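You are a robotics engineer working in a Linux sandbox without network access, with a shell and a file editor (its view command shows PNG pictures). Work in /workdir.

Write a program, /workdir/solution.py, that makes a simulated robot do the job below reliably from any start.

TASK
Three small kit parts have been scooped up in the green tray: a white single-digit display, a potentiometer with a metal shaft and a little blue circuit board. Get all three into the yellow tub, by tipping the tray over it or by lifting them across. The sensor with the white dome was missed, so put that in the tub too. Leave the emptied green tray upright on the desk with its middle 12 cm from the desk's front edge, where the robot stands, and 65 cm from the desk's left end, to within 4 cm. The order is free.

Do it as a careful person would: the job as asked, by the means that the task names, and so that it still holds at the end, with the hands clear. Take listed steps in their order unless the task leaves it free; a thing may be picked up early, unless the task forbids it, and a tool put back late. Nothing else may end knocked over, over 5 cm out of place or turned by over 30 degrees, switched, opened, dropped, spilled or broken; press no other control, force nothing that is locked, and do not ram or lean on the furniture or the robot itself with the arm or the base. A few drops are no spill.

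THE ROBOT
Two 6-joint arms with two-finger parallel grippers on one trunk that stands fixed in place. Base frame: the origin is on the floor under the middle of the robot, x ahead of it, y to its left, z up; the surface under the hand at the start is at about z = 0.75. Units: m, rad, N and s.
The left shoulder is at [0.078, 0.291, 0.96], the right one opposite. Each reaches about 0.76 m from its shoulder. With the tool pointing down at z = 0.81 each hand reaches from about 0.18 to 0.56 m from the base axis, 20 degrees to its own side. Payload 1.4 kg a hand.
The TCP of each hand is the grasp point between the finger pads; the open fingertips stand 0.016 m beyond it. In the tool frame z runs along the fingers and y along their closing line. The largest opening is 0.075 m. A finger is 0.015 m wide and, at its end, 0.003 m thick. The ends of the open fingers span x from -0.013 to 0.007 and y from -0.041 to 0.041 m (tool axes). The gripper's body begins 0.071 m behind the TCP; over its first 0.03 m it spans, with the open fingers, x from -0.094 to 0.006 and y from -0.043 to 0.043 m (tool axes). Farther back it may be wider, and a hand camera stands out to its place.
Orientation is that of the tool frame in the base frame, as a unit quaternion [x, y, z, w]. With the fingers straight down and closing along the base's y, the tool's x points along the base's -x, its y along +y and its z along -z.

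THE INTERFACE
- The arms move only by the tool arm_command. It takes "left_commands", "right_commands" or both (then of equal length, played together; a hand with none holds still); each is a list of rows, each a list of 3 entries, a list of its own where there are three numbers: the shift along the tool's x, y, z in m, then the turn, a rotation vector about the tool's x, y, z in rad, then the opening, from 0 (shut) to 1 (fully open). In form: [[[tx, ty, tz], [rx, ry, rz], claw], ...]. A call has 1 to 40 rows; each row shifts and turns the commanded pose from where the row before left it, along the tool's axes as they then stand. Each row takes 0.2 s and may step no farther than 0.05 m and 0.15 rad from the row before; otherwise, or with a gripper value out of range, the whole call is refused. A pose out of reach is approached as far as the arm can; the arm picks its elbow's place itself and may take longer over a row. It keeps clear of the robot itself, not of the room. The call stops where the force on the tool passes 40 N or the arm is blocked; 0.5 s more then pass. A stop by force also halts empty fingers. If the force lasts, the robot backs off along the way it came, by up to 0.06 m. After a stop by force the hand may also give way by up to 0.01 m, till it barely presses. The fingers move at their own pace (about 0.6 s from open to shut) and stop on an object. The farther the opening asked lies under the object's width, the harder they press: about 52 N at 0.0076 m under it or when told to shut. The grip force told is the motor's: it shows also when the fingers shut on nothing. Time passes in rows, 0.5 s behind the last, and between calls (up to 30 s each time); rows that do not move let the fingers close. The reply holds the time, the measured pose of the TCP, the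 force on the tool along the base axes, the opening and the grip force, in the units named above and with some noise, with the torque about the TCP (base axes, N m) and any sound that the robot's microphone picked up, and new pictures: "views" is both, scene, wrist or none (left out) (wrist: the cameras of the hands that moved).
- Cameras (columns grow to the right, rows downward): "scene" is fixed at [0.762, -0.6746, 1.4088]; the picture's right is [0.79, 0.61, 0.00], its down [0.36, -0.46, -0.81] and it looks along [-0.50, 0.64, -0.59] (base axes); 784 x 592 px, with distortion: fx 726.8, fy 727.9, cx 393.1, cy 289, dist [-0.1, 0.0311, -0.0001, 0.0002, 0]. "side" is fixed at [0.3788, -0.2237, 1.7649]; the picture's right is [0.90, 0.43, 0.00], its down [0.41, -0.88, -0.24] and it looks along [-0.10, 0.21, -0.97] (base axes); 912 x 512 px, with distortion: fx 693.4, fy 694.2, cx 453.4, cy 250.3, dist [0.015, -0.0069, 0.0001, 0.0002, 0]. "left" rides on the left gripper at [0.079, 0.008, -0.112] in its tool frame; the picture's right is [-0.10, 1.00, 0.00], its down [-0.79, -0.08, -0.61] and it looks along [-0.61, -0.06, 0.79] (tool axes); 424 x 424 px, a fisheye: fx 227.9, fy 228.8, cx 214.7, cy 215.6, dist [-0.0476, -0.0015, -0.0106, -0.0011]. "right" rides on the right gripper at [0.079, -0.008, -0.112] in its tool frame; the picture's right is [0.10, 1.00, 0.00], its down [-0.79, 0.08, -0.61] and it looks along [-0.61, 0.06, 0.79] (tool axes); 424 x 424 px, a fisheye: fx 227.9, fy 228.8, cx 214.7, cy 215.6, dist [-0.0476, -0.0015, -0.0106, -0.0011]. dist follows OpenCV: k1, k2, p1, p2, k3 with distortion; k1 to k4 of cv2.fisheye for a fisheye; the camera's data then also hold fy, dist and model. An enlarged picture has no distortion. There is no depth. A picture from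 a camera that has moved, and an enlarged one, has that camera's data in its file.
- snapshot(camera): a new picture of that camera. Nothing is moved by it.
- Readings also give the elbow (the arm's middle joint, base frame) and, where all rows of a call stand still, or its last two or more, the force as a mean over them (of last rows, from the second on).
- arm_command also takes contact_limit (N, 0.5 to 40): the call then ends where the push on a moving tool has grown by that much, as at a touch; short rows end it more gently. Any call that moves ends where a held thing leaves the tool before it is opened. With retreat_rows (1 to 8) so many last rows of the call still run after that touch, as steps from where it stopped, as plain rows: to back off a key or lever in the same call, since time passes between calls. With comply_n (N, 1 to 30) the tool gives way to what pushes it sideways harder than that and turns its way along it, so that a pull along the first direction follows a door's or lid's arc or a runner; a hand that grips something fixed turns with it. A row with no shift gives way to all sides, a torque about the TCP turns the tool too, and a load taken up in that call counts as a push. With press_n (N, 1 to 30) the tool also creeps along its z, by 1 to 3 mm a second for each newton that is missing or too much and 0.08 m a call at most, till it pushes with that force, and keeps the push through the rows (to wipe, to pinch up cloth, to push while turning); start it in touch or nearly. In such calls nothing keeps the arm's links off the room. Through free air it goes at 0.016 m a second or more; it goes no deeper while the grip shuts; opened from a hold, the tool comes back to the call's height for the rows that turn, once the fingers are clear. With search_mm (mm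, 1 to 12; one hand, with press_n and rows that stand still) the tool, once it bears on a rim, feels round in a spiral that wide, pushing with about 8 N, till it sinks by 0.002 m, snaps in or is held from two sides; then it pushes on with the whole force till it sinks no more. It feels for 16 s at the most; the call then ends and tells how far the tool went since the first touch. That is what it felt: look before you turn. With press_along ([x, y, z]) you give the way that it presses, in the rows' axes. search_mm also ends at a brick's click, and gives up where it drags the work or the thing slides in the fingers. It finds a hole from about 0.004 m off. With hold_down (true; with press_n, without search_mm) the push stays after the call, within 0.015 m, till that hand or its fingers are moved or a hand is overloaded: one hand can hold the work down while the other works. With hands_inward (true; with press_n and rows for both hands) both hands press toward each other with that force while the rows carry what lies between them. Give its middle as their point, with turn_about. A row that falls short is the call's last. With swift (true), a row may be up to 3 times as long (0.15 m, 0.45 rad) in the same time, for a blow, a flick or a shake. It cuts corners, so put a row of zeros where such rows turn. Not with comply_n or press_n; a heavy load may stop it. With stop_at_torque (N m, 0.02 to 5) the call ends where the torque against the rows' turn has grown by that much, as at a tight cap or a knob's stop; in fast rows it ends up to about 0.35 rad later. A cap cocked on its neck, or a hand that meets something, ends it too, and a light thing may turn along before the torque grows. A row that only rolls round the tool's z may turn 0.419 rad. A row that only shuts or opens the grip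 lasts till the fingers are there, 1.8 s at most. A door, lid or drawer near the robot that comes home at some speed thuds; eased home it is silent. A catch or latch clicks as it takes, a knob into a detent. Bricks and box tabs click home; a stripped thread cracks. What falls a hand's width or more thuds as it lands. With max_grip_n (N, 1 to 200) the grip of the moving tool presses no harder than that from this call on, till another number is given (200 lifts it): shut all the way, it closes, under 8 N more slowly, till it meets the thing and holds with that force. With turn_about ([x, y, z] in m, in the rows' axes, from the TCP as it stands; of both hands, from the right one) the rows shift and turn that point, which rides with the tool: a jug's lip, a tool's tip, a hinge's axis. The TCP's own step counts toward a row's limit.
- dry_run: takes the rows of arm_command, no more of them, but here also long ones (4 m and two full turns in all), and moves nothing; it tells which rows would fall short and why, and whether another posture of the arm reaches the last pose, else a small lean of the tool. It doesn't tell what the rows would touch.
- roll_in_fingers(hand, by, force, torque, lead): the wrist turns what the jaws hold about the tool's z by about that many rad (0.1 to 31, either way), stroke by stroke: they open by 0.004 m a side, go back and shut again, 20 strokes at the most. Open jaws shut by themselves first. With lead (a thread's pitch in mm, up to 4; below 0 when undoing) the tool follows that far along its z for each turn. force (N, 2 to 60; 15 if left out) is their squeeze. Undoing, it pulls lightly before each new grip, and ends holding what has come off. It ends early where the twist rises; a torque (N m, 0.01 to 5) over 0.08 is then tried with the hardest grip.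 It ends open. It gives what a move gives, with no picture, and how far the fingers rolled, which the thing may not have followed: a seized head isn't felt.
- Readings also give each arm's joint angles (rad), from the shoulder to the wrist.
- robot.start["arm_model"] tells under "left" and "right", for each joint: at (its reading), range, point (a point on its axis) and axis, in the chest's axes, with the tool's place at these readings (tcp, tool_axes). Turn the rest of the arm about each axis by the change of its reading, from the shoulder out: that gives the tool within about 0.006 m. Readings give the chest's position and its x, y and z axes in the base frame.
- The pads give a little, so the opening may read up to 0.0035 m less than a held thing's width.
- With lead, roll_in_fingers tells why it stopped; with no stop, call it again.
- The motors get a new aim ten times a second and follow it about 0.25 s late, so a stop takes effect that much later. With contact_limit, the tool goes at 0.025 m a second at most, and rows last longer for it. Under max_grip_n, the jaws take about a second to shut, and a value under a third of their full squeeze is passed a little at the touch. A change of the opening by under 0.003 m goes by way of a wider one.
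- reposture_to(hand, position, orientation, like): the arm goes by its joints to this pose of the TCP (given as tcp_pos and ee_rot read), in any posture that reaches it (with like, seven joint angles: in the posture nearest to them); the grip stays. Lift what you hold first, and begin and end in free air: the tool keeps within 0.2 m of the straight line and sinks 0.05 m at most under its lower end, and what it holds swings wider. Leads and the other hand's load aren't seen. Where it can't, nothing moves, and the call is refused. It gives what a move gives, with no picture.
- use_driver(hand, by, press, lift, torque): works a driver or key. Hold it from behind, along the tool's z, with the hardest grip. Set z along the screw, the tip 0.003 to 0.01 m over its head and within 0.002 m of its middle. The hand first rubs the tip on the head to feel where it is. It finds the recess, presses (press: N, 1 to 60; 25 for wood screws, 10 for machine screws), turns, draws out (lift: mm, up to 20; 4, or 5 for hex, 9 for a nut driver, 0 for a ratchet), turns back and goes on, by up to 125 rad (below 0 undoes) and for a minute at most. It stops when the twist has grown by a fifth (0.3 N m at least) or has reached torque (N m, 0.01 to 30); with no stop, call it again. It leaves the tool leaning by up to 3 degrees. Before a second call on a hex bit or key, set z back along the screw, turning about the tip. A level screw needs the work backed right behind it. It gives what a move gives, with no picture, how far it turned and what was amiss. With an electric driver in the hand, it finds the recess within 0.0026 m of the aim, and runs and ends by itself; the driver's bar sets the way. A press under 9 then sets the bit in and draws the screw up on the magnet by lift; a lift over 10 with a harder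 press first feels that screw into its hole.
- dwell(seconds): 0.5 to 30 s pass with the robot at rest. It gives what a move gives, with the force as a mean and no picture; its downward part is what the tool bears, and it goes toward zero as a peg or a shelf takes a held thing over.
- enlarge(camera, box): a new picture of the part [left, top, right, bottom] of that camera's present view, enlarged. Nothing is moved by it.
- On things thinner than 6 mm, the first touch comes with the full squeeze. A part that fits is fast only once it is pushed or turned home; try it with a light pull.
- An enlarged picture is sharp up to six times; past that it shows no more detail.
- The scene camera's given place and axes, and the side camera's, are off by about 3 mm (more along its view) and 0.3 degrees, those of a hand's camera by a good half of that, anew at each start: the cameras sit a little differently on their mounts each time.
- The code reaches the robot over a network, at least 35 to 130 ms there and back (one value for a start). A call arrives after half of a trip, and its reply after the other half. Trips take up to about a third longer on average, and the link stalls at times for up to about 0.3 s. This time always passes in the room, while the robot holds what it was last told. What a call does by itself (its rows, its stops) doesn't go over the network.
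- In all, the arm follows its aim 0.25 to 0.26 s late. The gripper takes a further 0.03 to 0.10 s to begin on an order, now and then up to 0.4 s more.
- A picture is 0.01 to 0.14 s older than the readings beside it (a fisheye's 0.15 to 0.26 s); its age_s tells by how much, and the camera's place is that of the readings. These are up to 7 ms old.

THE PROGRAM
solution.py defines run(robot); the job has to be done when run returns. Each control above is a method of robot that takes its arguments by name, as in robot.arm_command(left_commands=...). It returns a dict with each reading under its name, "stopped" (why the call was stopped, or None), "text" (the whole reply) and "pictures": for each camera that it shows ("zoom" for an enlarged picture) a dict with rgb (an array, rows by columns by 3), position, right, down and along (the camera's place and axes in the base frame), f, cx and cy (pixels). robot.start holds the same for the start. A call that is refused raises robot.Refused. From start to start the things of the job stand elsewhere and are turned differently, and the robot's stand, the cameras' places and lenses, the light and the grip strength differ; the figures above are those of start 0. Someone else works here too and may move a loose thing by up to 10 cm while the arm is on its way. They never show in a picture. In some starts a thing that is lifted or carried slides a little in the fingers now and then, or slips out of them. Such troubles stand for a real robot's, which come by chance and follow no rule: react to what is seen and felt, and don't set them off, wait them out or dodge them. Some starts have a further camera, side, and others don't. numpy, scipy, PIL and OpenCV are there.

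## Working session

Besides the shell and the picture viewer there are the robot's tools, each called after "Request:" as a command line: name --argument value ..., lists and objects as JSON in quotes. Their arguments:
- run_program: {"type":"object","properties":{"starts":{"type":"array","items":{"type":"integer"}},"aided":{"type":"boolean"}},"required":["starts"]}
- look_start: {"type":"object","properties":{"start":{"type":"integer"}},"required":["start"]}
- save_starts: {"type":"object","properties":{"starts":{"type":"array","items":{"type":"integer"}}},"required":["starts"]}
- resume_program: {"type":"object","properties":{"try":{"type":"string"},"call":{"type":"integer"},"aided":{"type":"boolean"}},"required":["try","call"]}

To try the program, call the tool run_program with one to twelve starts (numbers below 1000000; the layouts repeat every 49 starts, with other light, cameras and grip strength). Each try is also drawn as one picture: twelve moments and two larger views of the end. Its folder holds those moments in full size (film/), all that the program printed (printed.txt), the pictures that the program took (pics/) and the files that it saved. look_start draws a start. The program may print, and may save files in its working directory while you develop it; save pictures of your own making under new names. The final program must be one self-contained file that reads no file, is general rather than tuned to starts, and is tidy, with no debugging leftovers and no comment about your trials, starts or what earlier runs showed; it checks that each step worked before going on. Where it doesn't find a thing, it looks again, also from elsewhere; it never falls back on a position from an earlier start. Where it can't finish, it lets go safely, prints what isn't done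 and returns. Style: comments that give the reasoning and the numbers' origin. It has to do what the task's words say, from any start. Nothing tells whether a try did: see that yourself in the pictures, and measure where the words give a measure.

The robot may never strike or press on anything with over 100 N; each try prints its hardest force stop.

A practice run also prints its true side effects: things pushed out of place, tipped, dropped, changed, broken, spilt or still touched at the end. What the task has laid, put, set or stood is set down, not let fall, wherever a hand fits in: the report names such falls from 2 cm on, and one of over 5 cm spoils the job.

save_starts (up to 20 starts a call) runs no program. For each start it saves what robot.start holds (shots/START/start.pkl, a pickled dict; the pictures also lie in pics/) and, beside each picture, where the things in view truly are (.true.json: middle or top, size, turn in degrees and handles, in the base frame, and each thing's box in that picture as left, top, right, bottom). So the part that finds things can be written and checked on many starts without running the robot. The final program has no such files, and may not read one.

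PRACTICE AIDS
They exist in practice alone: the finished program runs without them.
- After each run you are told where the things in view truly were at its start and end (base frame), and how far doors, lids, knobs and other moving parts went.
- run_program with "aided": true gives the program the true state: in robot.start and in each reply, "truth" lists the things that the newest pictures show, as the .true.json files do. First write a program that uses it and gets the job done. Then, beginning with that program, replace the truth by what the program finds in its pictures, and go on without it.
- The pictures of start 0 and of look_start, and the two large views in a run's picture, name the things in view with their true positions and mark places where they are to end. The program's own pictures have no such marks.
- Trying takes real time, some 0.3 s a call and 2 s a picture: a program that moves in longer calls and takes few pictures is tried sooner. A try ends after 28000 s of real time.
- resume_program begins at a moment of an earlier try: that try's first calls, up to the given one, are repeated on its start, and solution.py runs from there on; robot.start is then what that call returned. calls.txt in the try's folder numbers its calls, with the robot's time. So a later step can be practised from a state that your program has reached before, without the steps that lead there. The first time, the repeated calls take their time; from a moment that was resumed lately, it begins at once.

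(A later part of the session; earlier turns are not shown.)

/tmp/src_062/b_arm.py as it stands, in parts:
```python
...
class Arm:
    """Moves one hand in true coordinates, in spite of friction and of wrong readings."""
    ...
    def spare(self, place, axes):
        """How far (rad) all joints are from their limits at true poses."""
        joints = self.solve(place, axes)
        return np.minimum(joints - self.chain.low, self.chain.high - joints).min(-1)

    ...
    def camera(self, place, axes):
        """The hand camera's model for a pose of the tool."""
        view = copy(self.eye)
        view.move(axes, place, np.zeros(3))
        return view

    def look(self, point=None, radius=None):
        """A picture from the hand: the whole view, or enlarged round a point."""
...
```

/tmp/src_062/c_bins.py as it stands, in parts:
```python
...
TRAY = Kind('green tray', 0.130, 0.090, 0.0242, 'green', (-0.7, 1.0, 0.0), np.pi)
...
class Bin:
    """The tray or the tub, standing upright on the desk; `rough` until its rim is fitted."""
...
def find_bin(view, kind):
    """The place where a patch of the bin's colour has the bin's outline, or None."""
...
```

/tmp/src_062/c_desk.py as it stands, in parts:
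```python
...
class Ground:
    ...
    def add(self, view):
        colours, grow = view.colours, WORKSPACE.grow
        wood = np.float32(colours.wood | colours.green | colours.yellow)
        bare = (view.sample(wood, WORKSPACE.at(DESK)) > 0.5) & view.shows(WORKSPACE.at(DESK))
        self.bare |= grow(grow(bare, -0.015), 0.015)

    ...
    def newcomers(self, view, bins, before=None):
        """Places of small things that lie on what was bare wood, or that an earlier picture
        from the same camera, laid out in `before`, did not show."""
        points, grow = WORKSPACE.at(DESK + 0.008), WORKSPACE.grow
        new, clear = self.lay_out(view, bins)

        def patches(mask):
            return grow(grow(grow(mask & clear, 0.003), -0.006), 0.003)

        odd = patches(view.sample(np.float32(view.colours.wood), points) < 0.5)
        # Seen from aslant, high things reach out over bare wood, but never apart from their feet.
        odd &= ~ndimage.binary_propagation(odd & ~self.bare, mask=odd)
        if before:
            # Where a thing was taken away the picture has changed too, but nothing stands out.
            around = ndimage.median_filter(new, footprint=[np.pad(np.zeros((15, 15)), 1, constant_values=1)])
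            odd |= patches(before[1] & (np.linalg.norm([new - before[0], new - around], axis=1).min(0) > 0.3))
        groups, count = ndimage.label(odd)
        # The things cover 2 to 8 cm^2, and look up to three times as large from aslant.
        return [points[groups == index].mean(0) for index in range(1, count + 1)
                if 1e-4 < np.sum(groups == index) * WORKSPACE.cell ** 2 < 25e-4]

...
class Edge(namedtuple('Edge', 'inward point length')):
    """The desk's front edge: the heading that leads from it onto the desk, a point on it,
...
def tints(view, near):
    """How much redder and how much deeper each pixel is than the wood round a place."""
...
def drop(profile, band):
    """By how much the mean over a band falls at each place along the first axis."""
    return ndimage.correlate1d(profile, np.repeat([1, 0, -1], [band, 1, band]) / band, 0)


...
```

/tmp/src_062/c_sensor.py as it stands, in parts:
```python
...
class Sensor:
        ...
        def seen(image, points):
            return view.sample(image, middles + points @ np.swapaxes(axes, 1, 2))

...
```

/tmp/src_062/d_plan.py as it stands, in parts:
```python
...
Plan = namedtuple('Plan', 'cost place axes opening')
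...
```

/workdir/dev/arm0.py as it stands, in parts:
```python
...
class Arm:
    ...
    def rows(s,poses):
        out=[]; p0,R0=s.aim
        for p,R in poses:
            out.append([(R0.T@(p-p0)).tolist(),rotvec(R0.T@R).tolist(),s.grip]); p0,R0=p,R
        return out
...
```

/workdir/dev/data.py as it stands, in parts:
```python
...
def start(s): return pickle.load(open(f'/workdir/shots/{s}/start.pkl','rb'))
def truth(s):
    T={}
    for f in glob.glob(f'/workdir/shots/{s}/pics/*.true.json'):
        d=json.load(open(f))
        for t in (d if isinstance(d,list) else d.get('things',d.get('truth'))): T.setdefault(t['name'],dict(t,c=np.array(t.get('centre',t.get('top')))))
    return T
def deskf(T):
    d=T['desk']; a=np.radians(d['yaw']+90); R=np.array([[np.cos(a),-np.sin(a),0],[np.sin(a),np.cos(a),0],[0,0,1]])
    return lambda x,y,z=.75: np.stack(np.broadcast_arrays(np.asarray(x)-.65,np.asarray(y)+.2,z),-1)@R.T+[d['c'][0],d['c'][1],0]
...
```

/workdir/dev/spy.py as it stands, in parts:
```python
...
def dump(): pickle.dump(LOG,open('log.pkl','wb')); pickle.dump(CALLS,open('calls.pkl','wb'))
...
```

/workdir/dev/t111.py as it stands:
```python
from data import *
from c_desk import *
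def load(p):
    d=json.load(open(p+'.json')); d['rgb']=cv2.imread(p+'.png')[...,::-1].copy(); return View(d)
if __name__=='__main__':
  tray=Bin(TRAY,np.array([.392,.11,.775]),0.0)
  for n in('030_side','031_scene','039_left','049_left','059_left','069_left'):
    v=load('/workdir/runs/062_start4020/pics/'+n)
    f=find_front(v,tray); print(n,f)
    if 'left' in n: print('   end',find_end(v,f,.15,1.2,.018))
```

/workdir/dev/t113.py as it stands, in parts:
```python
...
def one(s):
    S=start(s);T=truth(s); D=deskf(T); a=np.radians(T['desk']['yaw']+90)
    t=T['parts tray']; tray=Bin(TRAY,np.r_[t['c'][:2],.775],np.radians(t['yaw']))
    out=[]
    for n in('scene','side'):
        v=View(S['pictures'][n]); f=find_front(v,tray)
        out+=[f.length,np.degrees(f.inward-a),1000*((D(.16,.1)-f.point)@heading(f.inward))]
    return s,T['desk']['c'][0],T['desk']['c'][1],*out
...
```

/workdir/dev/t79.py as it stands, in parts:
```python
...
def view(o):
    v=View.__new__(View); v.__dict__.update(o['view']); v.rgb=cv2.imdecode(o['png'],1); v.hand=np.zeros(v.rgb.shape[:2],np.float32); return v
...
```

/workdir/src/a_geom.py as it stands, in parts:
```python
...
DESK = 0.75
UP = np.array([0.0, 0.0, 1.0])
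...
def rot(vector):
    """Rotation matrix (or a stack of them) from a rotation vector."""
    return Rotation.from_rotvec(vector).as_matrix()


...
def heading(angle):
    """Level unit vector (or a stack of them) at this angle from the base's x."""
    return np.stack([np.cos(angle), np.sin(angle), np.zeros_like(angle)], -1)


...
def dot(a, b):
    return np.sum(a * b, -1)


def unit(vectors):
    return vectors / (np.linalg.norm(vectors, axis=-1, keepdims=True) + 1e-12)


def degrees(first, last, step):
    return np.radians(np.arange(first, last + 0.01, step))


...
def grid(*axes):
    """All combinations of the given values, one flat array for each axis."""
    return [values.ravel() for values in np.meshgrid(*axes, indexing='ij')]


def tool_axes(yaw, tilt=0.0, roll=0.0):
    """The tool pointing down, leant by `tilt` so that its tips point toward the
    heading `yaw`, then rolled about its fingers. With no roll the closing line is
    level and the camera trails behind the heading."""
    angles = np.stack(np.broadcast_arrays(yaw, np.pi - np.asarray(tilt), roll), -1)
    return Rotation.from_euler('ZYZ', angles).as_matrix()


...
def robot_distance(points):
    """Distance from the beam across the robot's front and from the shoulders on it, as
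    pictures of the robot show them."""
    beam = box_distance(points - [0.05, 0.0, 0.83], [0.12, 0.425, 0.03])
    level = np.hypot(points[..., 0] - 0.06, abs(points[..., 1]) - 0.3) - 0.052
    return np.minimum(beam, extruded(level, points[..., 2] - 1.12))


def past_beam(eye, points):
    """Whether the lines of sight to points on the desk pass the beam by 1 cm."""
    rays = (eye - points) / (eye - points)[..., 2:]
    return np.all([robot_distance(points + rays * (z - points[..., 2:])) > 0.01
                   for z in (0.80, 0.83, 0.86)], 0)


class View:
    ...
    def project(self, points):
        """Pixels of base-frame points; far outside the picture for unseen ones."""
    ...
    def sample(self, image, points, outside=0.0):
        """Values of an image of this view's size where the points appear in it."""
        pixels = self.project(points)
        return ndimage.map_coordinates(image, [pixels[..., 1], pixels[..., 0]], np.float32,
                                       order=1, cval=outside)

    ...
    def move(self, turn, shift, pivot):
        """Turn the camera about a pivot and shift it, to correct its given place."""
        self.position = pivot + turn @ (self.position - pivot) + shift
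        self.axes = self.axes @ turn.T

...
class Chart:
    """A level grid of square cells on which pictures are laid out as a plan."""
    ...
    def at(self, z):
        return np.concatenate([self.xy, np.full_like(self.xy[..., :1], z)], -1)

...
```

```bash
cd /workdir/dev; cat > t114.py <<'E'
from t111 import *
import os,re
def dataset():
    out={}
    for d in sorted(glob.glob('/workdir/runs/0[2-6]*_start*')):
        s=int(d.split('start')[-1])
        sc=sorted(f for f in glob.glob(d+'/pics/0[01]?_scene.json') if '000_' not in f)
        sd=sorted(f for f in glob.glob(d+'/pics/0[01]?_side.json') if '000_' not in f)
        if sc:
            e=out.setdefault(s,{}); e['scene']=sc[0][:-5]
            if sd: e['side']=sd[0][:-5]
    return out
if __name__=='__main__':
    D=dataset(); print(len(D),sum('side' in e for e in D.values()))
    for s,e in D.items():
        T=truth(s%49)
        if abs(T['desk']['c'][0]-.65)<.01: print(s,T['desk']['c'][:2],*[json.load(open(p+'.json'))['position'] for p in e.values()])
E
python t114.py
```

```text
74 49
0 [ 0.65 -0.2 ] [0.762, -0.6746, 1.4088] [0.3788, -0.2237, 1.7649]
2 [ 0.65 -0.2 ] [1.0215, -0.2785, 1.3282] [0.2187, -0.2997, 1.7158]
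213 [ 0.65 -0.15] [1.0151, 0.126, 1.3397]
2009 [ 0.65 -0.2 ] [0.8349, 0.3121, 1.4241] [0.1265, -0.2836, 1.7336]
2019 [ 0.65 -0.1 ] [0.666, 0.419, 1.5327] [0.1828, -0.2353, 1.7099]
2052 [ 0.65 -0.2 ] [0.6917, -0.7061, 1.4213] [0.3117, -0.2914, 1.751]
3016 [ 0.65 -0.2 ] [0.9166, 0.1636, 1.5016] [0.2662, -0.0821, 1.7554]
3031 [ 0.65 -0.2 ] [0.869, 0.0745, 1.5016] [0.4297, -0.3822, 1.7115]
35 [ 0.65 -0.15] [0.6692, -0.5811, 1.4907]
37 [ 0.65 -0.2 ] [0.7501, -0.6683, 1.4302]
4018 [ 0.65 -0.2 ] [0.7322, 0.3406, 1.5615] [0.2254, -0.1312, 1.7404]
4020 [ 0.65 -0.2 ] [0.4115, -0.6011, 1.6084] [0.4747, 0.0755, 1.7229]
```

```bash
cd /workdir/dev; cat > t115.py <<'E'
from t114 import *
from multiprocessing import Pool
import c_desk
def find_front2(view, tray, ws=(0,.55,1)):
    redder, deeper = tints(view, tray.middle)
    desk = np.clip((redder + 0.07) / 0.06, 0, 1) * np.clip((deeper + 0.25) / 0.1, 0, 1)
    back, along = np.arange(0.02, 0.6, 0.003)[:, None], np.arange(-0.6, 0.6, 0.012)[:, None]
    cache={}
    def edge(inward,w):
        if inward not in cache:
            feet = np.r_[tray.middle[:2], DESK] - back * heading(inward)
            points = feet[:, None] + along * heading(inward + np.pi / 2)
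            f=lambda m:ndimage.minimum_filter1d(m, 17, 0, mode='constant')
            cache[inward]=feet,drop(view.sample(desk, points), 8)*f(view.sample(view.hand,points,1.0)<.1),f(past_beam(view.position,points))
        feet,d,clear=cache[inward]
        lengths = 0.012 * (d*np.where(clear,1,w)).sum(1)
        return Edge(inward, feet[lengths.argmax()], lengths.max())
    out=[]
    for w in ws:
        rough = max((edge(a,w) for a in degrees(-72, 72, 4)), key=lambda one: one.length)
        out.append(max((edge(a,w) for a in rough.inward + degrees(-3, 3, 0.5)), key=lambda one: one.length))
    return out
def one(a):
    s,n,p=a; T=truth(s%49); D=deskf(T); a=np.radians(T['desk']['yaw']+90)
    t=T['parts tray']; tray=Bin(TRAY,np.r_[t['c'][:2],.775],np.radians(t['yaw']))
    v=load(p); out=[]
    for f in find_front2(v,tray):
        out+=[f.length,np.degrees(f.inward-a),1000*((D(.16,.1)-f.point)@heading(f.inward))]
    return s,n=='side',T['desk']['c'][0],v.position[0],*out
if __name__=='__main__':
    jobs=[(s,n,p) for s,e in dataset().items() for n,p in e.items()]
    with Pool(2) as p: R=np.array(p.map(one,jobs))
    np.save('/tmp/f2.npy',R)
    np.set_printoptions(precision=2,threshold=10000)
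    bad=(R[:,4]<.4)|(abs(R[:,8])>1.5)|(abs(R[:,9])>12)
    print(R[bad]); print(len(R),bad.sum())
E
time OMP_NUM_THREADS=1 python t115.py
```

```text
[[   0.      1.      0.65    0.38    0.12  -55.5    19.84    0.33   -1.     -4.79    0.59   -1.     -4.79]
 [  14.      1.      0.42    0.63    0.38    0.     -1.91    0.39    0.     -1.91    0.39    0.     -1.91]
 [  20.      1.      0.6     0.39    0.25   -0.5    -1.81    0.28   -0.5    -1.81    0.41   46.5   332.81]
 [  28.      0.      0.39    0.45    0.15    3.     -2.8     0.17   47.    118.25    0.31   47.    118.25]
 [   6.      1.      0.39    0.51    0.4     0.      0.39    0.42    0.      0.39    0.43    0.      0.39]
 [ 104.      0.      0.39    0.71    0.4    -0.5     6.48    0.41   -0.5     6.48    0.43   -0.5     6.48]
 [ 112.      0.      0.42    0.47    0.26    0.     -7.91    0.27    0.     -7.91    0.27    0.     -7.91]
 [   2.      1.      0.65    0.22    0.15    0.     -8.      0.51   -0.5    -1.9     0.81   -0.5    -1.9 ]
 [ 212.      0.      0.35    0.53    0.25   -1.     -1.69    0.26   -0.5    -4.81    0.34   47.5    98.64]
 [ 214.      0.      0.39    1.02    0.35    0.      6.39    0.35    0.      6.39    0.35    0.5     6.31]
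 [ 227.      0.      0.6     1.11    0.51    0.    -14.61    0.52    0.    -14.61    0.53    0.    -14.61]
 [2009.      1.      0.65    0.13    0.16   13.5  -114.92    0.52    0.5    -8.08    0.86    0.5    -8.08]
 [2019.      0.      0.65    0.67    0.43    0.    -12.      0.43    0.    -12.      0.64   -0.5    -2.9 ]
 [2019.      1.      0.65    0.18    0.22    0.     -0.      0.55    0.     -0.      0.82    0.     -0.  ]
 [2052.      1.      0.65    0.31    0.12  -66.5   125.66    0.37   -0.5    -4.9     0.64   -0.5    -4.9 ]
 [3010.      0.      0.42    0.93    0.34    0.     -1.91    0.35    0.     -1.91    0.36    0.     -1.91]
 [3011.      0.      0.7    -0.23    0.28   41.5   309.87    0.32   41.5   309.87    0.56    0.    -27.  ]
 [3016.      1.      0.65    0.27    0.15    1.5   -11.18    0.6     0.      1.      0.97    0.      1.  ]
 [3019.      0.      0.7     0.01    0.11   68.     49.82    0.31    0.      1.      0.56    0.      1.  ]
 [3022.      1.      0.39    0.2     0.29   -0.5    -2.52    0.31   -0.5    -2.52    0.34   45.5    96.03]
 [3031.      1.      0.65    0.43    0.12  -56.5    29.29    0.37   -0.5    -4.9     0.68   -0.5    -4.9 ]
 [  36.      0.      0.39    0.72    0.34    0.5    -5.69    0.36    0.5    -5.69    0.37    0.5    -5.69]
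 [  37.      0.      0.65    0.75    1.     -0.5   -13.9     1.     -0.5   -13.9     1.     -0.5   -13.9 ]
 [  39.      0.      0.39    0.65    0.36    0.5    -5.69    0.35    0.5    -5.69    0.35   -0.5    -2.52]
 [4018.      1.      0.65    0.23    0.12   14.   -105.53    0.54    0.      4.      0.93    0.      4.  ]
 [4020.      0.      0.65    0.41    0.13  -64.    461.29    0.53   -0.5     1.1     0.88   -0.5     1.1 ]
 [4020.      1.      0.65    0.47    0.11   28.5   306.34    0.4     0.      1.      0.71    0.      1.  ]
 [4024.      0.      0.39    0.36    0.21    1.5    -5.79    0.22    0.     -2.61    0.23   47.    130.25]
 [4024.      1.      0.39    0.55    0.35    0.      0.39    0.38    0.      0.39    0.41    0.      0.39]
 [4030.      0.      0.6     0.67    0.37    0.     -1.91    0.4     0.5     1.01    0.43    0.5     1.01]
 [4038.      1.      0.6     0.39    0.38    0.      1.09    0.42    0.      1.09    0.45    0.      1.09]
 [4059.      0.      0.42    0.6     0.35    0.5     1.01    0.35    0.5     1.01    0.36    0.5     1.01]
 [4059.      1.      0.42    0.54    0.36   -0.5     1.19    0.38    0.      1.09    0.41    0.5     1.01]]
123 33
real	1m13.006s
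user	2m14.695s
sys	0m0.711s
```

```bash
cd /workdir/dev; cat > t116.py <<'E'
from t115 import *
D=dataset(); rows=[]
for s,n in[(3011,'scene'),(3019,'scene'),(28,'scene'),(212,'scene'),(20,'side'),(4024,'scene')]:
    T=truth(s%49); t=T['parts tray']; tray=Bin(TRAY,np.r_[t['c'][:2],.775],np.radians(t['yaw'])); v=load(D[s][n])
    r,d=tints(v,tray.middle)
    desk = np.clip((r + 0.07) / 0.06, 0, 1) * np.clip((d + 0.25) / 0.1, 0, 1)
    g=cv2.cvtColor(np.uint8(desk*255),cv2.COLOR_GRAY2RGB)
    for f,c in zip(find_front2(v,tray,(0,1)),[(255,0,0),(0,120,255)]):
        for p in v.project(f.at(0,np.linspace(-.6,.6,60))): cv2.circle(g,tuple(np.int32(p).tolist()),3,c,-1)
    rows.append(np.hstack([cv2.resize(i,(400,300),interpolation=cv2.INTER_AREA) for i in (v.rgb,g)]))
cv2.imwrite('/tmp/m.png',np.hstack([np.vstack(rows[:3]),np.vstack(rows[3:])])[...,::-1])
E
python t116.py
```

```text
(no output)
```

View /tmp/m.png

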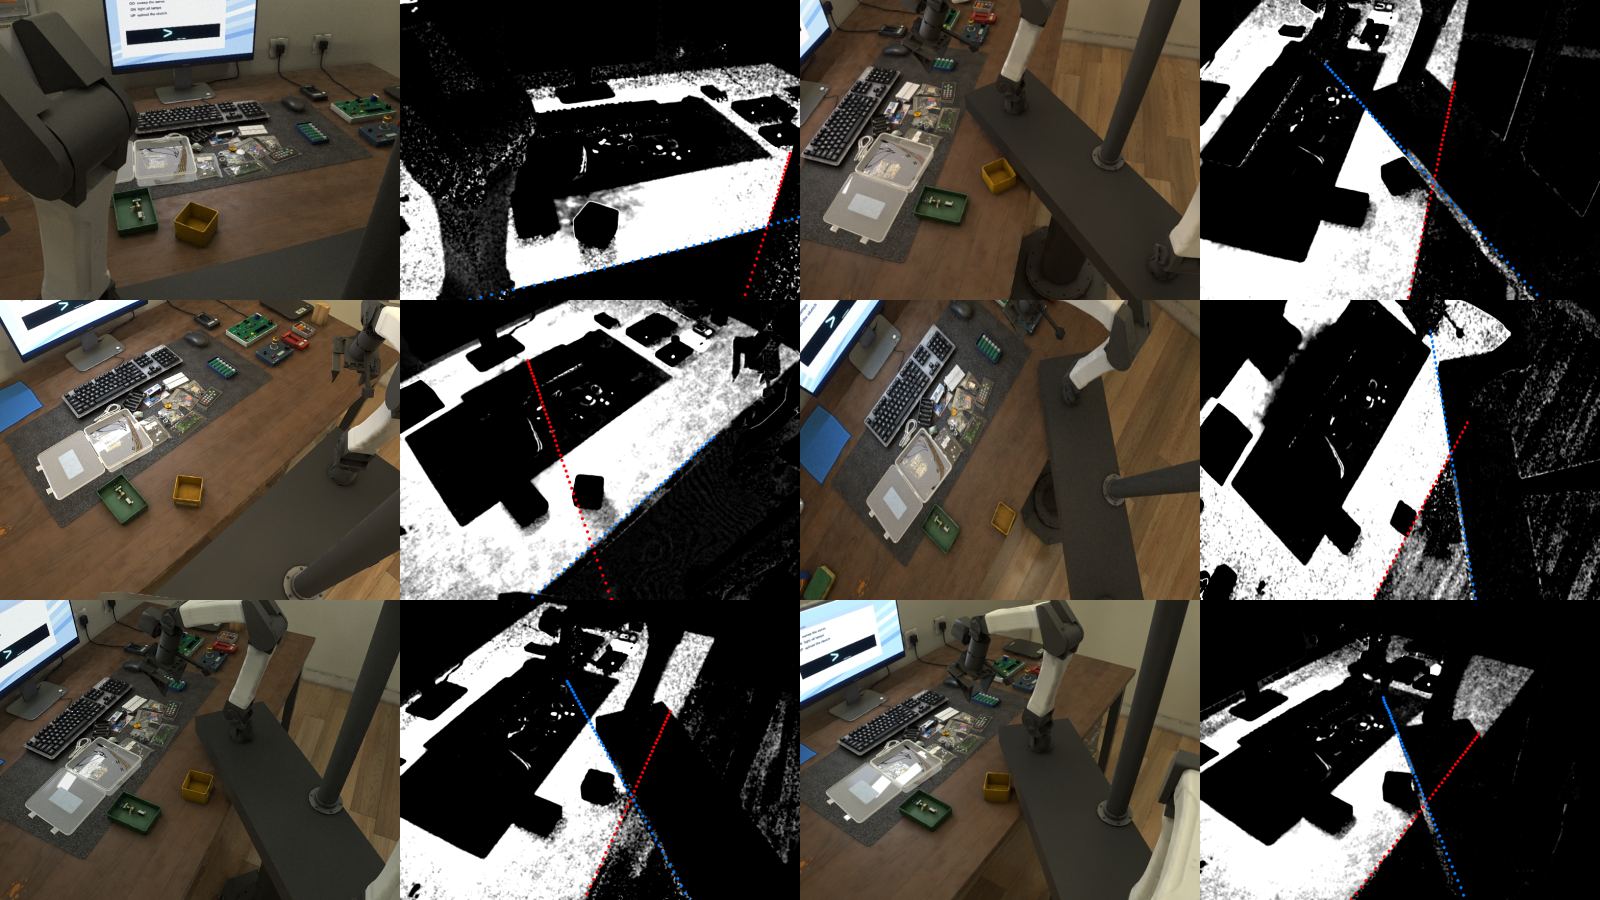

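```bash
cd /workdir/dev; cat > t117.py <<'E'
from t115 import *
import copy
def lookouts():
    out=[]; seen=set()
    for d in sorted(glob.glob('/workdir/runs/0[2-6]*_start*'),reverse=True):
        s=int(d.split('start')[-1]); k=0
        if s in seen: continue
        T=truth(s%49); t=T['parts tray']; mid=np.r_[t['c'][:2],.775]
        for f in sorted(glob.glob(d+'/pics/0*_left.json')):
            j=json.load(open(f))
            if '000_' in f or j['position'][2]<1.1: continue
            k+=1
            if k%2: continue
            if k>(10 if s==4020 else 4): break
            v=load(f[:-5]); b=find_bin(v,TRAY)
            if not b: continue
            turn=np.cross(*unit(np.array([b.middle,mid])-v.position))
            if np.linalg.norm(turn)>.12: continue
            v.move(rot(turn),np.zeros(3),v.position); v.__dict__.pop('colours',None)
            out.append((s,f,v)); seen.add(s)
    return out
if __name__=='__main__':
    L=lookouts(); print(len(L),len({s for s,_,_ in L})); pickle.dump(L,open('/tmp/look.pkl','wb'))
    import random; random.seed(1); pick=[l for l in L if l[0]==4020][:1]+random.sample(L,14)
    ims=[]
    for s,f,v in pick:
        im=np.uint8(np.clip(v.rgb*1.3,0,255)); D=deskf(truth(s%49))
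        for p in v.project(D(.16,np.linspace(-.5,.75,26))): cv2.circle(im,tuple(np.int32(p).tolist()),1,(0,255,255),-1)
        cv2.putText(im,str(s),(0,20),0,.6,(255,255,255)); ims.append(im[:280])
    cv2.imwrite('/tmp/m.png',np.vstack([np.hstack(ims[i:i+3]) for i in range(0,15,3)])[...,::-1])
E
time python t117.py
```

```text
123 61
real	2m14.831s
user	2m12.911s
sys	0m1.942s
```

View /tmp/m.png

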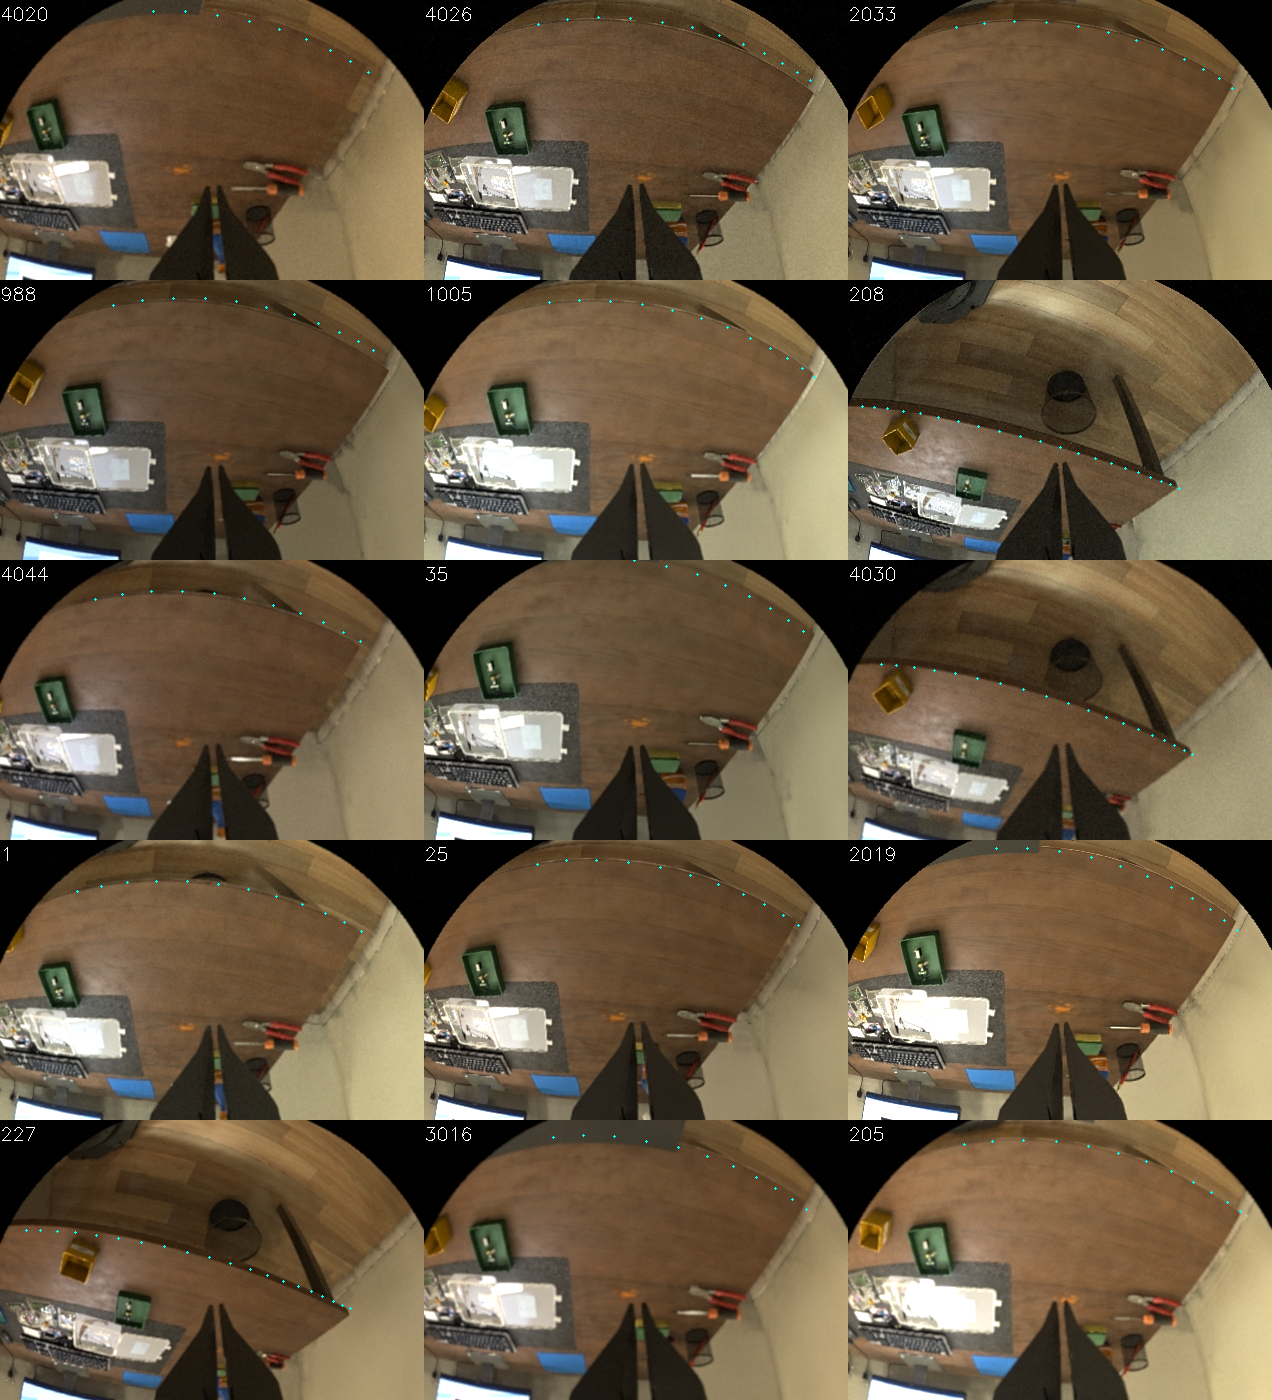

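```bash
cd /workdir/dev; cat > t118.py <<'E'
from t115 import *
def tints2(view,near,R):
    colours = view.colours
    red, blue = (ndimage.gaussian_filter(image, 1.0) for image in (colours.red, colours.blue))
    around = Chart(near, R, 0.004).at(DESK)
    around = around[view.sample(np.float32(colours.wood), around) > 0.9]
    if len(around)<50: return red*0,red*0
    usual = np.median([view.sample(red, around), view.sample(blue, around)], 1)
    tint = unit(usual)
    return blue * tint[0] - red * tint[1], (red - usual[0]) * tint[0] + (blue - usual[1]) * tint[1]
def mask(r,d): return np.clip((r + 0.07) / 0.06, 0, 1) * np.clip((d + 0.25) / 0.1, 0, 1)
def one(a):
    s,n,v=a
    if isinstance(v,str): v=load(v)
    T=truth(s%49); D=deskf(T); a=np.radians(T['desk']['yaw']+90)
    t=T['parts tray']; mid=np.r_[t['c'][:2],DESK]
    masks=[mask(*tints2(v,mid,.15)),mask(*tints2(v,mid+[0.0,.2,0],.15))]
    back, along = np.arange(0.02, 0.6, 0.003)[:, None], np.arange(-0.6, 0.6, 0.012)[:, None]
    angles=np.r_[degrees(-72,72,4),a+degrees(-3,3,1)]; Ls=[];off=[]
    for inward in angles:
        feet = mid - back * heading(inward); points = feet[:, None] + along * heading(inward + np.pi / 2)
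        f=lambda m:ndimage.minimum_filter1d(m, 17, 0, mode='constant')
        inpic=f(v.sample(v.hand,points,1.0)<.1); clear=f(past_beam(v.position,points))
        under=robot_distance(points+.08*UP)<.02
        w=inpic*np.where(clear,1,.55*under)*(feet@heading(inward)>.1)[:,None]
        Ls.append([0.012*(drop(v.sample(m,points),8)*w).sum(1) for m in masks]); off.append((D(.16,.1)-feet)@heading(inward))
    Ls=np.array(Ls); off=np.array(off); ang=(angles-a)[:,None]+0*off
    true=(abs(ang)<.07)&(abs(off)<.02); false=(abs(ang)>.2)|(abs(off)>.06); out=[]
    for k in range(len(masks)):
        L=Ls[:,k]; i=np.where(~false,L,-1).argmax()
        out+=[L.flat[i],np.degrees(ang.flat[i]),off.flat[i]*1000,L[false].max()]
    return s,n,T['desk']['c'][0],v.position[0],*out
if __name__=='__main__':
    jobs=[(s,int(n=='side'),p) for s,e in dataset().items() for n,p in e.items()]+[(s,2,v) for s,f,v in pickle.load(open('/tmp/look.pkl','rb'))]
    with Pool(2) as p: R=np.array(p.map(one,jobs,4))
    np.save('/tmp/f3.npy',R)
    np.set_printoptions(precision=2,threshold=10000)
    bad=(R[:,4]<.36)|(abs(R[:,6])>16)|(R[:,7]>.22)
    print(R[bad]); print(len(R),bad.sum())
    for n in range(3):
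        Q=R[R[:,1]==n]
        for k in(4,8): print(n,k,'true',np.percentile(Q[:,k],[0,5,25,50]),'false',np.percentile(Q[:,k+3],[50,95,100]),'off',np.percentile(Q[:,k+2],[0,5,50,95,100]))
E
time OMP_NUM_THREADS=1 python t118.py
```

```text
[[   0.      1.      0.65    0.38    0.32   -1.     -4.79    0.12    0.36    0.     -2.      0.12]
 [  14.      0.      0.42    1.1     0.52    0.     -7.91    0.23    0.54    0.     -7.91    0.23]
 [  20.      0.      0.6     0.32    0.75    0.     -1.91    0.24    0.79    0.      1.09    0.26]
 [  20.      1.      0.6     0.39    0.28   -1.     -4.69    0.18    0.28   -1.     -4.69    0.18]
 [  28.      0.      0.39    0.45    0.16    3.     -2.8     0.15    0.15    3.      0.2     0.16]
 [  28.      1.      0.39    0.47    0.65    0.     -5.61    0.24    0.65    0.     -5.61    0.24]
 [   6.      0.      0.39    1.      0.56    0.     -5.61    0.23    0.57    0.     -5.61    0.23]
 [ 112.      0.      0.42    0.47    0.27    0.     -7.91    0.23    0.3     1.     -5.05    0.23]
 [ 212.      0.      0.35    0.53    0.25   -1.     -1.69    0.17    0.27   -1.     -1.69    0.18]
 [ 214.      0.      0.39    1.02    0.35    0.      6.39    0.19    0.36    0.      6.39    0.19]
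 [2052.      1.      0.65    0.31    0.33    0.     -5.      0.12    0.36    0.     -5.      0.12]
 [   1.      0.      0.75    0.65    0.84    0.    -11.      0.28    0.85    0.    -11.      0.29]
 [3010.      0.      0.42    0.93    0.35    0.     -1.91    0.2     0.35    0.     -1.91    0.2 ]
 [3010.      1.      0.42    0.22    0.58    0.     -1.91    0.24    0.59    0.     -1.91    0.24]
 [3011.      0.      0.7    -0.23    0.04    8.    -11.12    0.12    0.04    8.    -11.12    0.11]
 [3011.      1.      0.7     0.3     0.74    0.     -0.      0.23    0.75    0.     -0.      0.23]
 [3019.      0.      0.7     0.01    0.07    0.     22.      0.11    0.12    0.     22.      0.08]
 [3022.      0.      0.39    0.78    0.49    0.     -8.61    0.26    0.51    0.     -8.61    0.26]
 [3022.      1.      0.39    0.2     0.3    -1.     -2.41    0.19    0.29   -1.     -2.41    0.21]
 [3031.      0.      0.65    0.87    0.76    0.    -11.      0.23    0.78    0.     -8.      0.22]
 [3031.      1.      0.65    0.43    0.34   -1.     -7.79    0.14    0.37    0.     -5.      0.14]
 [3033.      1.      0.7     0.61    1.04    0.      1.      0.23    1.04    0.      4.      0.23]
 [  36.      0.      0.39    0.72    0.35    0.     -5.61    0.14    0.37    0.     -5.61    0.14]
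 [  37.      0.      0.65    0.75    0.97   -1.    -16.79    0.18    1.03   -1.    -13.79    0.19]
 [  39.      0.      0.39    0.65    0.35    0.     -2.61    0.21    0.38   -1.      0.59    0.22]
 [4024.      0.      0.39    0.36    0.22   -1.     -2.41    0.18    0.25    0.     -2.61    0.18]
 [4059.      0.      0.42    0.6     0.35    0.      1.09    0.26    0.42    1.      0.95    0.26]
 [4065.      2.      0.75    0.17    0.27   -2.      7.49    0.11    0.32   -2.      7.49    0.15]
 [4065.      2.      0.75    0.23    0.29   -3.      7.84    0.13    0.33   -3.      7.84    0.15]
 [4062.      2.      0.7     0.11    0.08   -2.     28.49    0.13    0.15   -2.     28.49    0.11]
 [4062.      2.      0.7     0.18    0.23    1.     -2.14    0.1     0.27    1.     -2.14    0.13]
 [4059.      2.      0.42    0.32    0.27    0.     -4.91    0.22    0.52   -1.      1.31    0.21]
 [4059.      2.      0.42    0.32    0.19    1.     -8.05    0.21    0.6     1.     -5.05    0.21]
 [4050.      2.      0.75    0.1     0.34    0.      4.      0.15    0.43    1.      0.86    0.14]
 [4050.      2.      0.75    0.23    0.26    2.    -11.21    0.14    0.28    2.    -11.21    0.15]
 [4044.      2.      0.75    0.18    0.23   -2.      4.49    0.1     0.29   -2.      4.49    0.14]
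 [4044.      2.      0.75    0.13    0.21   -1.     -1.79    0.14    0.47   -1.      1.21    0.19]
 [4031.      2.      0.7     0.14    0.19    2.    -17.21    0.11    0.22    3.    -23.21    0.14]
 [4031.      2.      0.7     0.16    0.27    1.     -8.14    0.12    0.32    2.    -11.21    0.16]
 [4026.      2.      0.75    0.14    0.3    -1.      0.21    0.2     0.36   -1.      0.21    0.19]
 [4026.      2.      0.75    0.21    0.31   -2.     -2.51    0.18    0.39   -2.      0.49    0.17]
 [4024.      2.      0.39    0.3     0.21    3.     -8.8     0.23    0.51    1.     -2.75    0.21]
 [4024.      2.      0.39    0.33    0.16    1.     -2.75    0.12    0.39    1.     -2.75    0.17]
 [4020.      2.      0.65    0.14    0.16    4.    -23.13    0.1     0.15    4.    -23.13    0.1 ]
 [4020.      2.      0.65    0.14    0.15    4.    -23.13    0.11    0.18    4.    -23.13    0.1 ]
 [4020.      2.      0.65    0.14    0.11    4.    -29.13    0.09    0.11    4.    -29.13    0.08]
 [4020.      2.      0.65    0.2     0.03   -8.    -10.35    0.08    0.03   -8.    -10.35    0.07]
 [4020.      2.      0.65    0.14    0.15    4.    -23.13    0.1     0.14    4.    -23.13    0.1 ]
 [4018.      2.      0.65    0.14    0.21    0.    -17.      0.12    0.21    0.    -17.      0.12]
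 [4018.      2.      0.65    0.18    0.03   -4.    -42.74    0.04    0.02   -4.    -42.74    0.04]
 [  36.      2.      0.39    0.31    0.26    0.     -5.61    0.21    0.48    0.     -5.61    0.18]
 [  36.      2.      0.39    0.33    0.23    1.     -8.75    0.11    0.39   -1.      3.59    0.2 ]
 [  35.      2.      0.65    0.14    0.28    2.     -5.21    0.15    0.28    2.     -5.21    0.15]
 [  35.      2.      0.65    0.16    0.07   -2.     10.49    0.06    0.07   -2.     10.49    0.06]
 [3036.      2.      0.75    0.18    0.23   -2.      7.49    0.11    0.26   -2.      7.49    0.13]
 [3036.      2.      0.75    0.12    0.18   -2.      4.49    0.17    0.5    -3.     10.84    0.17]
 [3033.      2.      0.7     0.14    0.12    4.    -26.13    0.09    0.12    4.    -26.13    0.09]
 [3033.      2.      0.7     0.14    0.12    3.    -23.21    0.12    0.17    3.    -23.21    0.12]
 [3031.      2.      0.65    0.13    0.22    2.    -26.21    0.14    0.22    2.    -26.21    0.14]
 [3031.      2.      0.65    0.13    0.22    1.    -23.14    0.13    0.22    1.    -23.14    0.13]
 [3029.      2.      0.6     0.33    0.3    -3.      4.21    0.13    0.45   -3.      4.21    0.15]
 [3029.      2.      0.6     0.33    0.3    -3.      1.21    0.13    0.46   -3.      1.21    0.14]
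 [3023.      2.      0.7     0.14    0.22    3.    -21.2     0.13    0.25    0.      3.      0.15]
 [3023.      2.      0.7     0.14    0.26    3.    -21.2     0.15    0.3     3.    -21.2     0.16]
 [3022.      2.      0.39    0.27    0.27    2.     -5.81    0.18    0.47    2.     -2.81    0.19]
 [3022.      2.      0.39    0.31    0.28    1.      0.25    0.17    0.46    1.      6.25    0.19]
 [3019.      2.      0.7     0.14    0.18    2.    -20.21    0.1     0.22    2.    -20.21    0.14]
 [3019.      2.      0.7     0.16    0.26    1.     -8.14    0.13    0.35    1.     -8.14    0.16]
 [3016.      2.      0.65    0.11    0.19    3.    -20.21    0.13    0.16    3.    -20.21    0.11]
 [3016.      2.      0.65    0.12    0.19    4.    -26.13    0.11    0.22    4.    -26.13    0.13]
 [3011.      2.      0.7     0.09    0.26   -4.     16.27    0.16    0.3    -4.     19.27    0.2 ]
 [3011.      2.      0.7     0.14    0.33   -2.     -8.51    0.14    0.36   -1.    -11.79    0.14]
 [3010.      2.      0.42    0.31    0.19    0.     -4.91    0.2     0.54    0.     -1.91    0.2 ]
 [3010.      2.      0.42    0.31    0.27   -1.     -1.69    0.2     0.45   -2.      4.6     0.18]
 [3008.      2.      0.7     0.11    0.22   -1.      1.21    0.16    0.19   -1.      1.21    0.13]
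 [3008.      2.      0.7     0.17    0.36    0.     -5.      0.17    0.37    0.     -5.      0.18]
 [3004.      2.      0.7     0.15    0.15    3.    -20.21    0.11    0.2     3.    -20.21    0.1 ]
 [3004.      2.      0.7     0.18    0.22    0.      4.      0.11    0.29    0.      4.      0.15]
 [  25.      2.      0.75    0.22    0.29    1.     -0.14    0.17    0.29    1.     -0.14    0.17]
 [  25.      2.      0.75    0.21    0.34    1.     -0.14    0.17    0.37    1.     -0.14    0.18]
 [2019.      2.      0.65    0.11    0.25    2.     -3.21    0.12    0.25    2.     -3.21    0.13]
 [2019.      2.      0.65    0.14    0.2     0.      9.      0.13    0.21    0.      9.      0.13]
 [   1.      2.      0.75    0.17    0.3    -1.      4.21    0.13    0.33   -1.      7.21    0.14]
 [   1.      2.      0.75    0.22    0.32   -1.      4.21    0.17    0.35   -1.      4.21    0.19]
 [2052.      2.      0.65    0.1     0.13    3.    -35.21    0.07    0.17    3.    -35.21    0.1 ]
 [2052.      2.      0.65    0.13    0.15    1.    -17.14    0.09    0.19    4.    -32.13    0.12]
 [2071.      2.      0.7     0.14    0.17    4.    -26.13    0.09    0.21    3.    -23.21    0.12]
 [2071.      2.      0.7     0.16    0.25    0.     -2.      0.12    0.3     0.     -2.      0.15]
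 [2047.      2.      0.7     0.14    0.25    1.    -14.14    0.15    0.26    1.    -14.14    0.15]
 [2047.      2.      0.7     0.16    0.29   -1.      1.21    0.17    0.31   -1.      1.21    0.18]
 [2033.      2.      0.7     0.14    0.18    3.    -23.21    0.14    0.22    3.    -23.21    0.14]
 [2033.      2.      0.7     0.16    0.26    2.    -11.21    0.15    0.33    2.    -11.21    0.15]
 [2009.      2.      0.65    0.14    0.12   -1.    -10.79    0.08    0.14   -1.    -10.79    0.08]
 [2009.      2.      0.65    0.18    0.04   -4.    -42.74    0.07    0.03   -4.    -42.74    0.04]
 [   6.      2.      0.39    0.36    0.26    1.     -5.75    0.25    0.48    1.     -2.75    0.21]
 [   6.      2.      0.39    0.32    0.2     1.     -5.75    0.13    0.43    1.     -2.75    0.18]
 [   3.      2.      0.7     0.14    0.23    0.    -11.      0.13    0.24    0.    -11.      0.13]
 [   3.      2.      0.7     0.14    0.26    0.    -14.      0.11    0.3     0.    -14.      0.16]
 [   0.      2.      0.65    0.14    0.18   -1.    -10.79    0.1     0.19   -1.    -10.79    0.11]
 [   0.      2.      0.65    0.19    0.04   -4.    -48.74    0.04    0.03   -4.    -48.74    0.04]
 [ 222.      2.      0.75    0.19    0.22    0.     -5.      0.1     0.24    0.     -5.      0.11]
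 [ 222.      2.      0.75    0.13    0.17   -1.     -1.79    0.16    0.47   -1.      1.21    0.16]
 [ 214.      2.      0.39    0.3     0.27    2.      3.19    0.22    0.49    2.      6.19    0.2 ]
 [ 214.      2.      0.39    0.26    0.31    3.     -5.8     0.16    0.42    3.      0.2     0.16]
 [ 213.      2.      0.65    0.11    0.26    0.      7.      0.14    0.26    0.      7.      0.14]
 [ 213.      2.      0.65    0.12    0.28    3.    -23.21    0.15    0.3     3.    -23.21    0.16]
 [ 212.      2.      0.35    0.16    0.31   -1.      1.31    0.15    0.51   -1.      7.31    0.14]
 [ 212.      2.      0.35    0.17    0.31   -1.      1.31    0.15    0.51   -1.      7.31    0.15]
 [ 209.      2.      0.7     0.14    0.17    4.    -26.13    0.11    0.19   -2.     19.49    0.13]
 [ 209.      2.      0.7     0.16    0.26    2.    -14.21    0.11    0.3     2.    -14.21    0.14]
 [ 208.      2.      0.6     0.23    0.49    0.     19.09    0.14    0.56    0.     22.09    0.13]
 [ 205.      2.      0.7     0.1     0.2    -2.     13.49    0.15    0.21   -2.     16.49    0.16]
 [ 205.      2.      0.7     0.16    0.34    0.     -5.      0.16    0.36    0.     -5.      0.18]
 [   4.      2.      0.7     0.14    0.15    4.    -23.13    0.11    0.18   -3.     37.84    0.11]
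 [   4.      2.      0.7     0.18    0.24    2.     -5.21    0.11    0.26    2.     -5.21    0.13]
 [   2.      2.      0.65    0.14    0.18    4.    -23.13    0.11    0.17    4.    -23.13    0.11]
 [   2.      2.      0.65    0.18    0.03    3.    -59.21    0.05    0.03    3.    -59.21    0.05]
 [ 988.      2.      0.75    0.14    0.25   -2.      3.49    0.2     0.38   -2.      3.49    0.18]
 [ 988.      2.      0.75    0.21    0.28   -3.      3.84    0.18    0.39   -2.      0.49    0.17]
 [ 112.      2.      0.42    0.35    0.25   -3.      1.96    0.14    0.48   -3.      1.96    0.18]
 [ 104.      2.      0.39    0.32    0.25    2.     -5.81    0.26    0.48    1.      0.25    0.22]
 [ 104.      2.      0.39    0.33    0.19    2.    -11.81    0.11    0.34    0.      6.39    0.21]
 [1025.      2.      0.75    0.18    0.35    1.      6.86    0.14    0.36    1.      6.86    0.14]
 [   8.      2.      0.75    0.18    0.32   -2.      9.49    0.2     0.39   -2.      9.49    0.19]
 [   8.      2.      0.75    0.21    0.33   -3.      9.84    0.17    0.36   -3.      9.84    0.18]
 [  14.      2.      0.42    0.33    0.24   -3.     -1.04    0.18    0.48   -3.      1.96    0.17]
 [  14.      2.      0.42    0.33    0.2    -3.     -1.04    0.21    0.56   -3.      1.96    0.22]
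 [  11.      2.      0.75    0.21    0.3    -1.      6.21    0.15    0.28   -1.      6.21    0.14]
 [  11.      2.      0.75    0.2     0.32    0.     -3.      0.12    0.4    -1.      6.21    0.16]
 [  28.      2.      0.39    0.32    0.31    2.      6.19    0.14    0.39    2.      9.19    0.16]
 [  29.      2.      0.6     0.26    0.3    -7.     -2.7     0.14    0.29   -3.     -1.79    0.12]]
246 131
0 4 true [0.04 0.24 0.52 0.76] false [0.18 0.24 0.28] off [-16.79 -11.43  -2.8    6.14  22.  ]
0 8 true [0.04 0.26 0.53 0.78] false [0.18 0.24 0.29] off [-13.79 -11.04  -2.31   6.39  22.  ]
1 4 true [0.28 0.33 0.48 0.62] false [0.17 0.23 0.24] off [-8.   -5.37 -0.    4.    7.  ]
1 8 true [0.28 0.36 0.47 0.62] false [0.16 0.23 0.24] off [-8.   -5.37 -0.    5.8   7.  ]
2 4 true [0.03 0.08 0.19 0.26] false [0.13 0.21 0.26] off [-59.21 -26.2   -2.7   10.07  28.49]
2 8 true [0.02 0.11 0.22 0.34] false [0.14 0.21 0.22] off [-59.21 -28.84   0.49  16.47  37.84]
real	2m33.292s
user	4m53.480s
sys	0m2.115s
```

```bash
cd /workdir/dev; cat > t119.py <<'E'
from data import *
from d_plan import *
class R: pass
def plan2(arm, front, points, turns=90, beam=3):
    bearing, span, height, turn, tilt = grid(degrees(-30, 80, 10), np.linspace(0.2, 0.55, 8),
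                                             np.linspace(1.0, 1.2, 5), degrees(-turns, turns, 15),
                                             degrees(-20, 20, 10))
    axes = tool_axes(front.inward + turn, tilt)
    places = arm.chain.base * [1, 1, 0] + span[:, None] * heading(bearing) + height[:, None] * UP
    sights = (points - places[:, None]) @ axes - arm.eye.position
    ahead, aside, down = np.moveaxis(sights * [-1, 1, 1], -1, 0)
    behind_fingers = (ahead > 0.45 * down) & (abs(aside) < 0.4 * down)
    near_border = np.maximum(np.arccos(unit(sights) @ arm.eye.axes[2]) - 0.8, 0)
    hidden=~past_beam((places+axes@arm.eye.position)[:,None],points)
    costs = (10 * abs(np.diff(np.log(dot(sights, sights)))[:, 0]) - 10 * height + abs(tilt) + abs(turn)
             + 10 * abs((places - front.point) @ heading(front.inward) - 0.15)
             + (5 * behind_fingers + 30 * near_border+beam*hidden).sum(1))
    best = np.where(arm.spare(places, axes) > 0.2, costs, np.inf).argmin()
    return Plan(costs[best], places[best], axes[best], 0.004),np.degrees([turn[best],tilt[best]]).round()
for s in(0,13,47,6,12):
    r=R(); r.start=start(s); arm=Arm(r,'left'); T=truth(s); D=deskf(T); tray=np.r_[T['parts tray']['c'][:2],.775]
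    g=Edge(0.0,np.r_[tray[:2]-[.2,0],DESK],0)
    for name,pts,kw in(('old',[tray,g.at(.08,.7)],dict(turns=45,beam=0)),('a',[tray,g.at(0,.5),*g.at(-.05,np.array([0,.25,.5]))],dict(turns=45,beam=0)),('b',[tray,g.at(0,.5),*g.at(-.05,np.array([0,.25,.5]))],dict(beam=0)),('c',[tray,g.at(0,.5),*g.at(-.05,np.array([0,.25,.5]))],{})):
        p,tt=plan2(arm,g,np.array(pts),**kw); cam=arm.camera(p.place,p.axes)
        out=[]
        for inw in(0.024,-.024):
            P=D(.16+inw,np.arange(-.5,.75,.01)); sg=(P-cam.position); ang=np.arccos(unit(sg)@cam.axes[2]); ah,asd,dn=((sg@p.axes)*[-1,1,1]).T
            vis=(ang<.95)&~((ah>.45*dn)&(abs(asd)<.4*dn)); out.append((vis,past_beam(cam.position,P)))
        vis=out[0][0]&out[1][0]; cl=out[0][1]&out[1][1]
        print(s,name,tt,'cam',cam.position.round(2),'vis',vis.sum(),'clear',(vis&cl).sum(),'tray ang %.2f'%np.arccos(unit(tray-cam.position)@cam.axes[2]))
E
python t119.py
```

```text
0 old [15. 10.] cam [0.09 0.43 1.1 ] vis 52 clear 31 tray ang 0.77
0 a [-45. -20.] cam [0.19 0.59 1.13] vis 98 clear 20 tray ang 0.66
0 b [-90. -20.] cam [0.28 0.46 1.13] vis 95 clear 31 tray ang 0.54
0 c [-90. -20.] cam [0.28 0.46 1.13] vis 95 clear 31 tray ang 0.54
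13 old [15. 10.] cam [0.12 0.47 1.1 ] vis 56 clear 37 tray ang 0.74
13 a [15. 10.] cam [0.15 0.35 1.1 ] vis 61 clear 29 tray ang 0.55
13 b [-90. -20.] cam [0.33 0.49 1.13] vis 89 clear 89 tray ang 0.52
13 c [-90. -20.] cam [0.33 0.49 1.13] vis 89 clear 89 tray ang 0.52
47 old [15. 20.] cam [0.18 0.47 1.13] vis 44 clear 44 tray ang 0.79
47 a [15. 10.] cam [0.16 0.32 1.1 ] vis 73 clear 73 tray ang 0.46
47 b [15. 10.] cam [0.16 0.32 1.1 ] vis 73 clear 73 tray ang 0.46
47 c [15. 10.] cam [0.16 0.32 1.1 ] vis 73 clear 73 tray ang 0.46
6 old [15. 10.] cam [0.22 0.13 1.1 ] vis 28 clear 28 tray ang 0.89
6 a [-15.  10.] cam [0.14 0.23 1.1 ] vis 45 clear 32 tray ang 0.54
6 b [-90. -20.] cam [0.37 0.51 1.13] vis 96 clear 48 tray ang 0.81
6 c [-90. -20.] cam [0.37 0.51 1.13] vis 96 clear 48 tray ang 0.81
12 old [15. 20.] cam [0.29 0.34 1.13] vis 34 clear 34 tray ang 0.78
12 a [15. 20.] cam [0.23 0.17 1.13] vis 37 clear 37 tray ang 0.48
12 b [15. 20.] cam [0.23 0.17 1.13] vis 37 clear 37 tray ang 0.48
12 c [15. 20.] cam [0.23 0.17 1.13] vis 37 clear 37 tray ang 0.48
```

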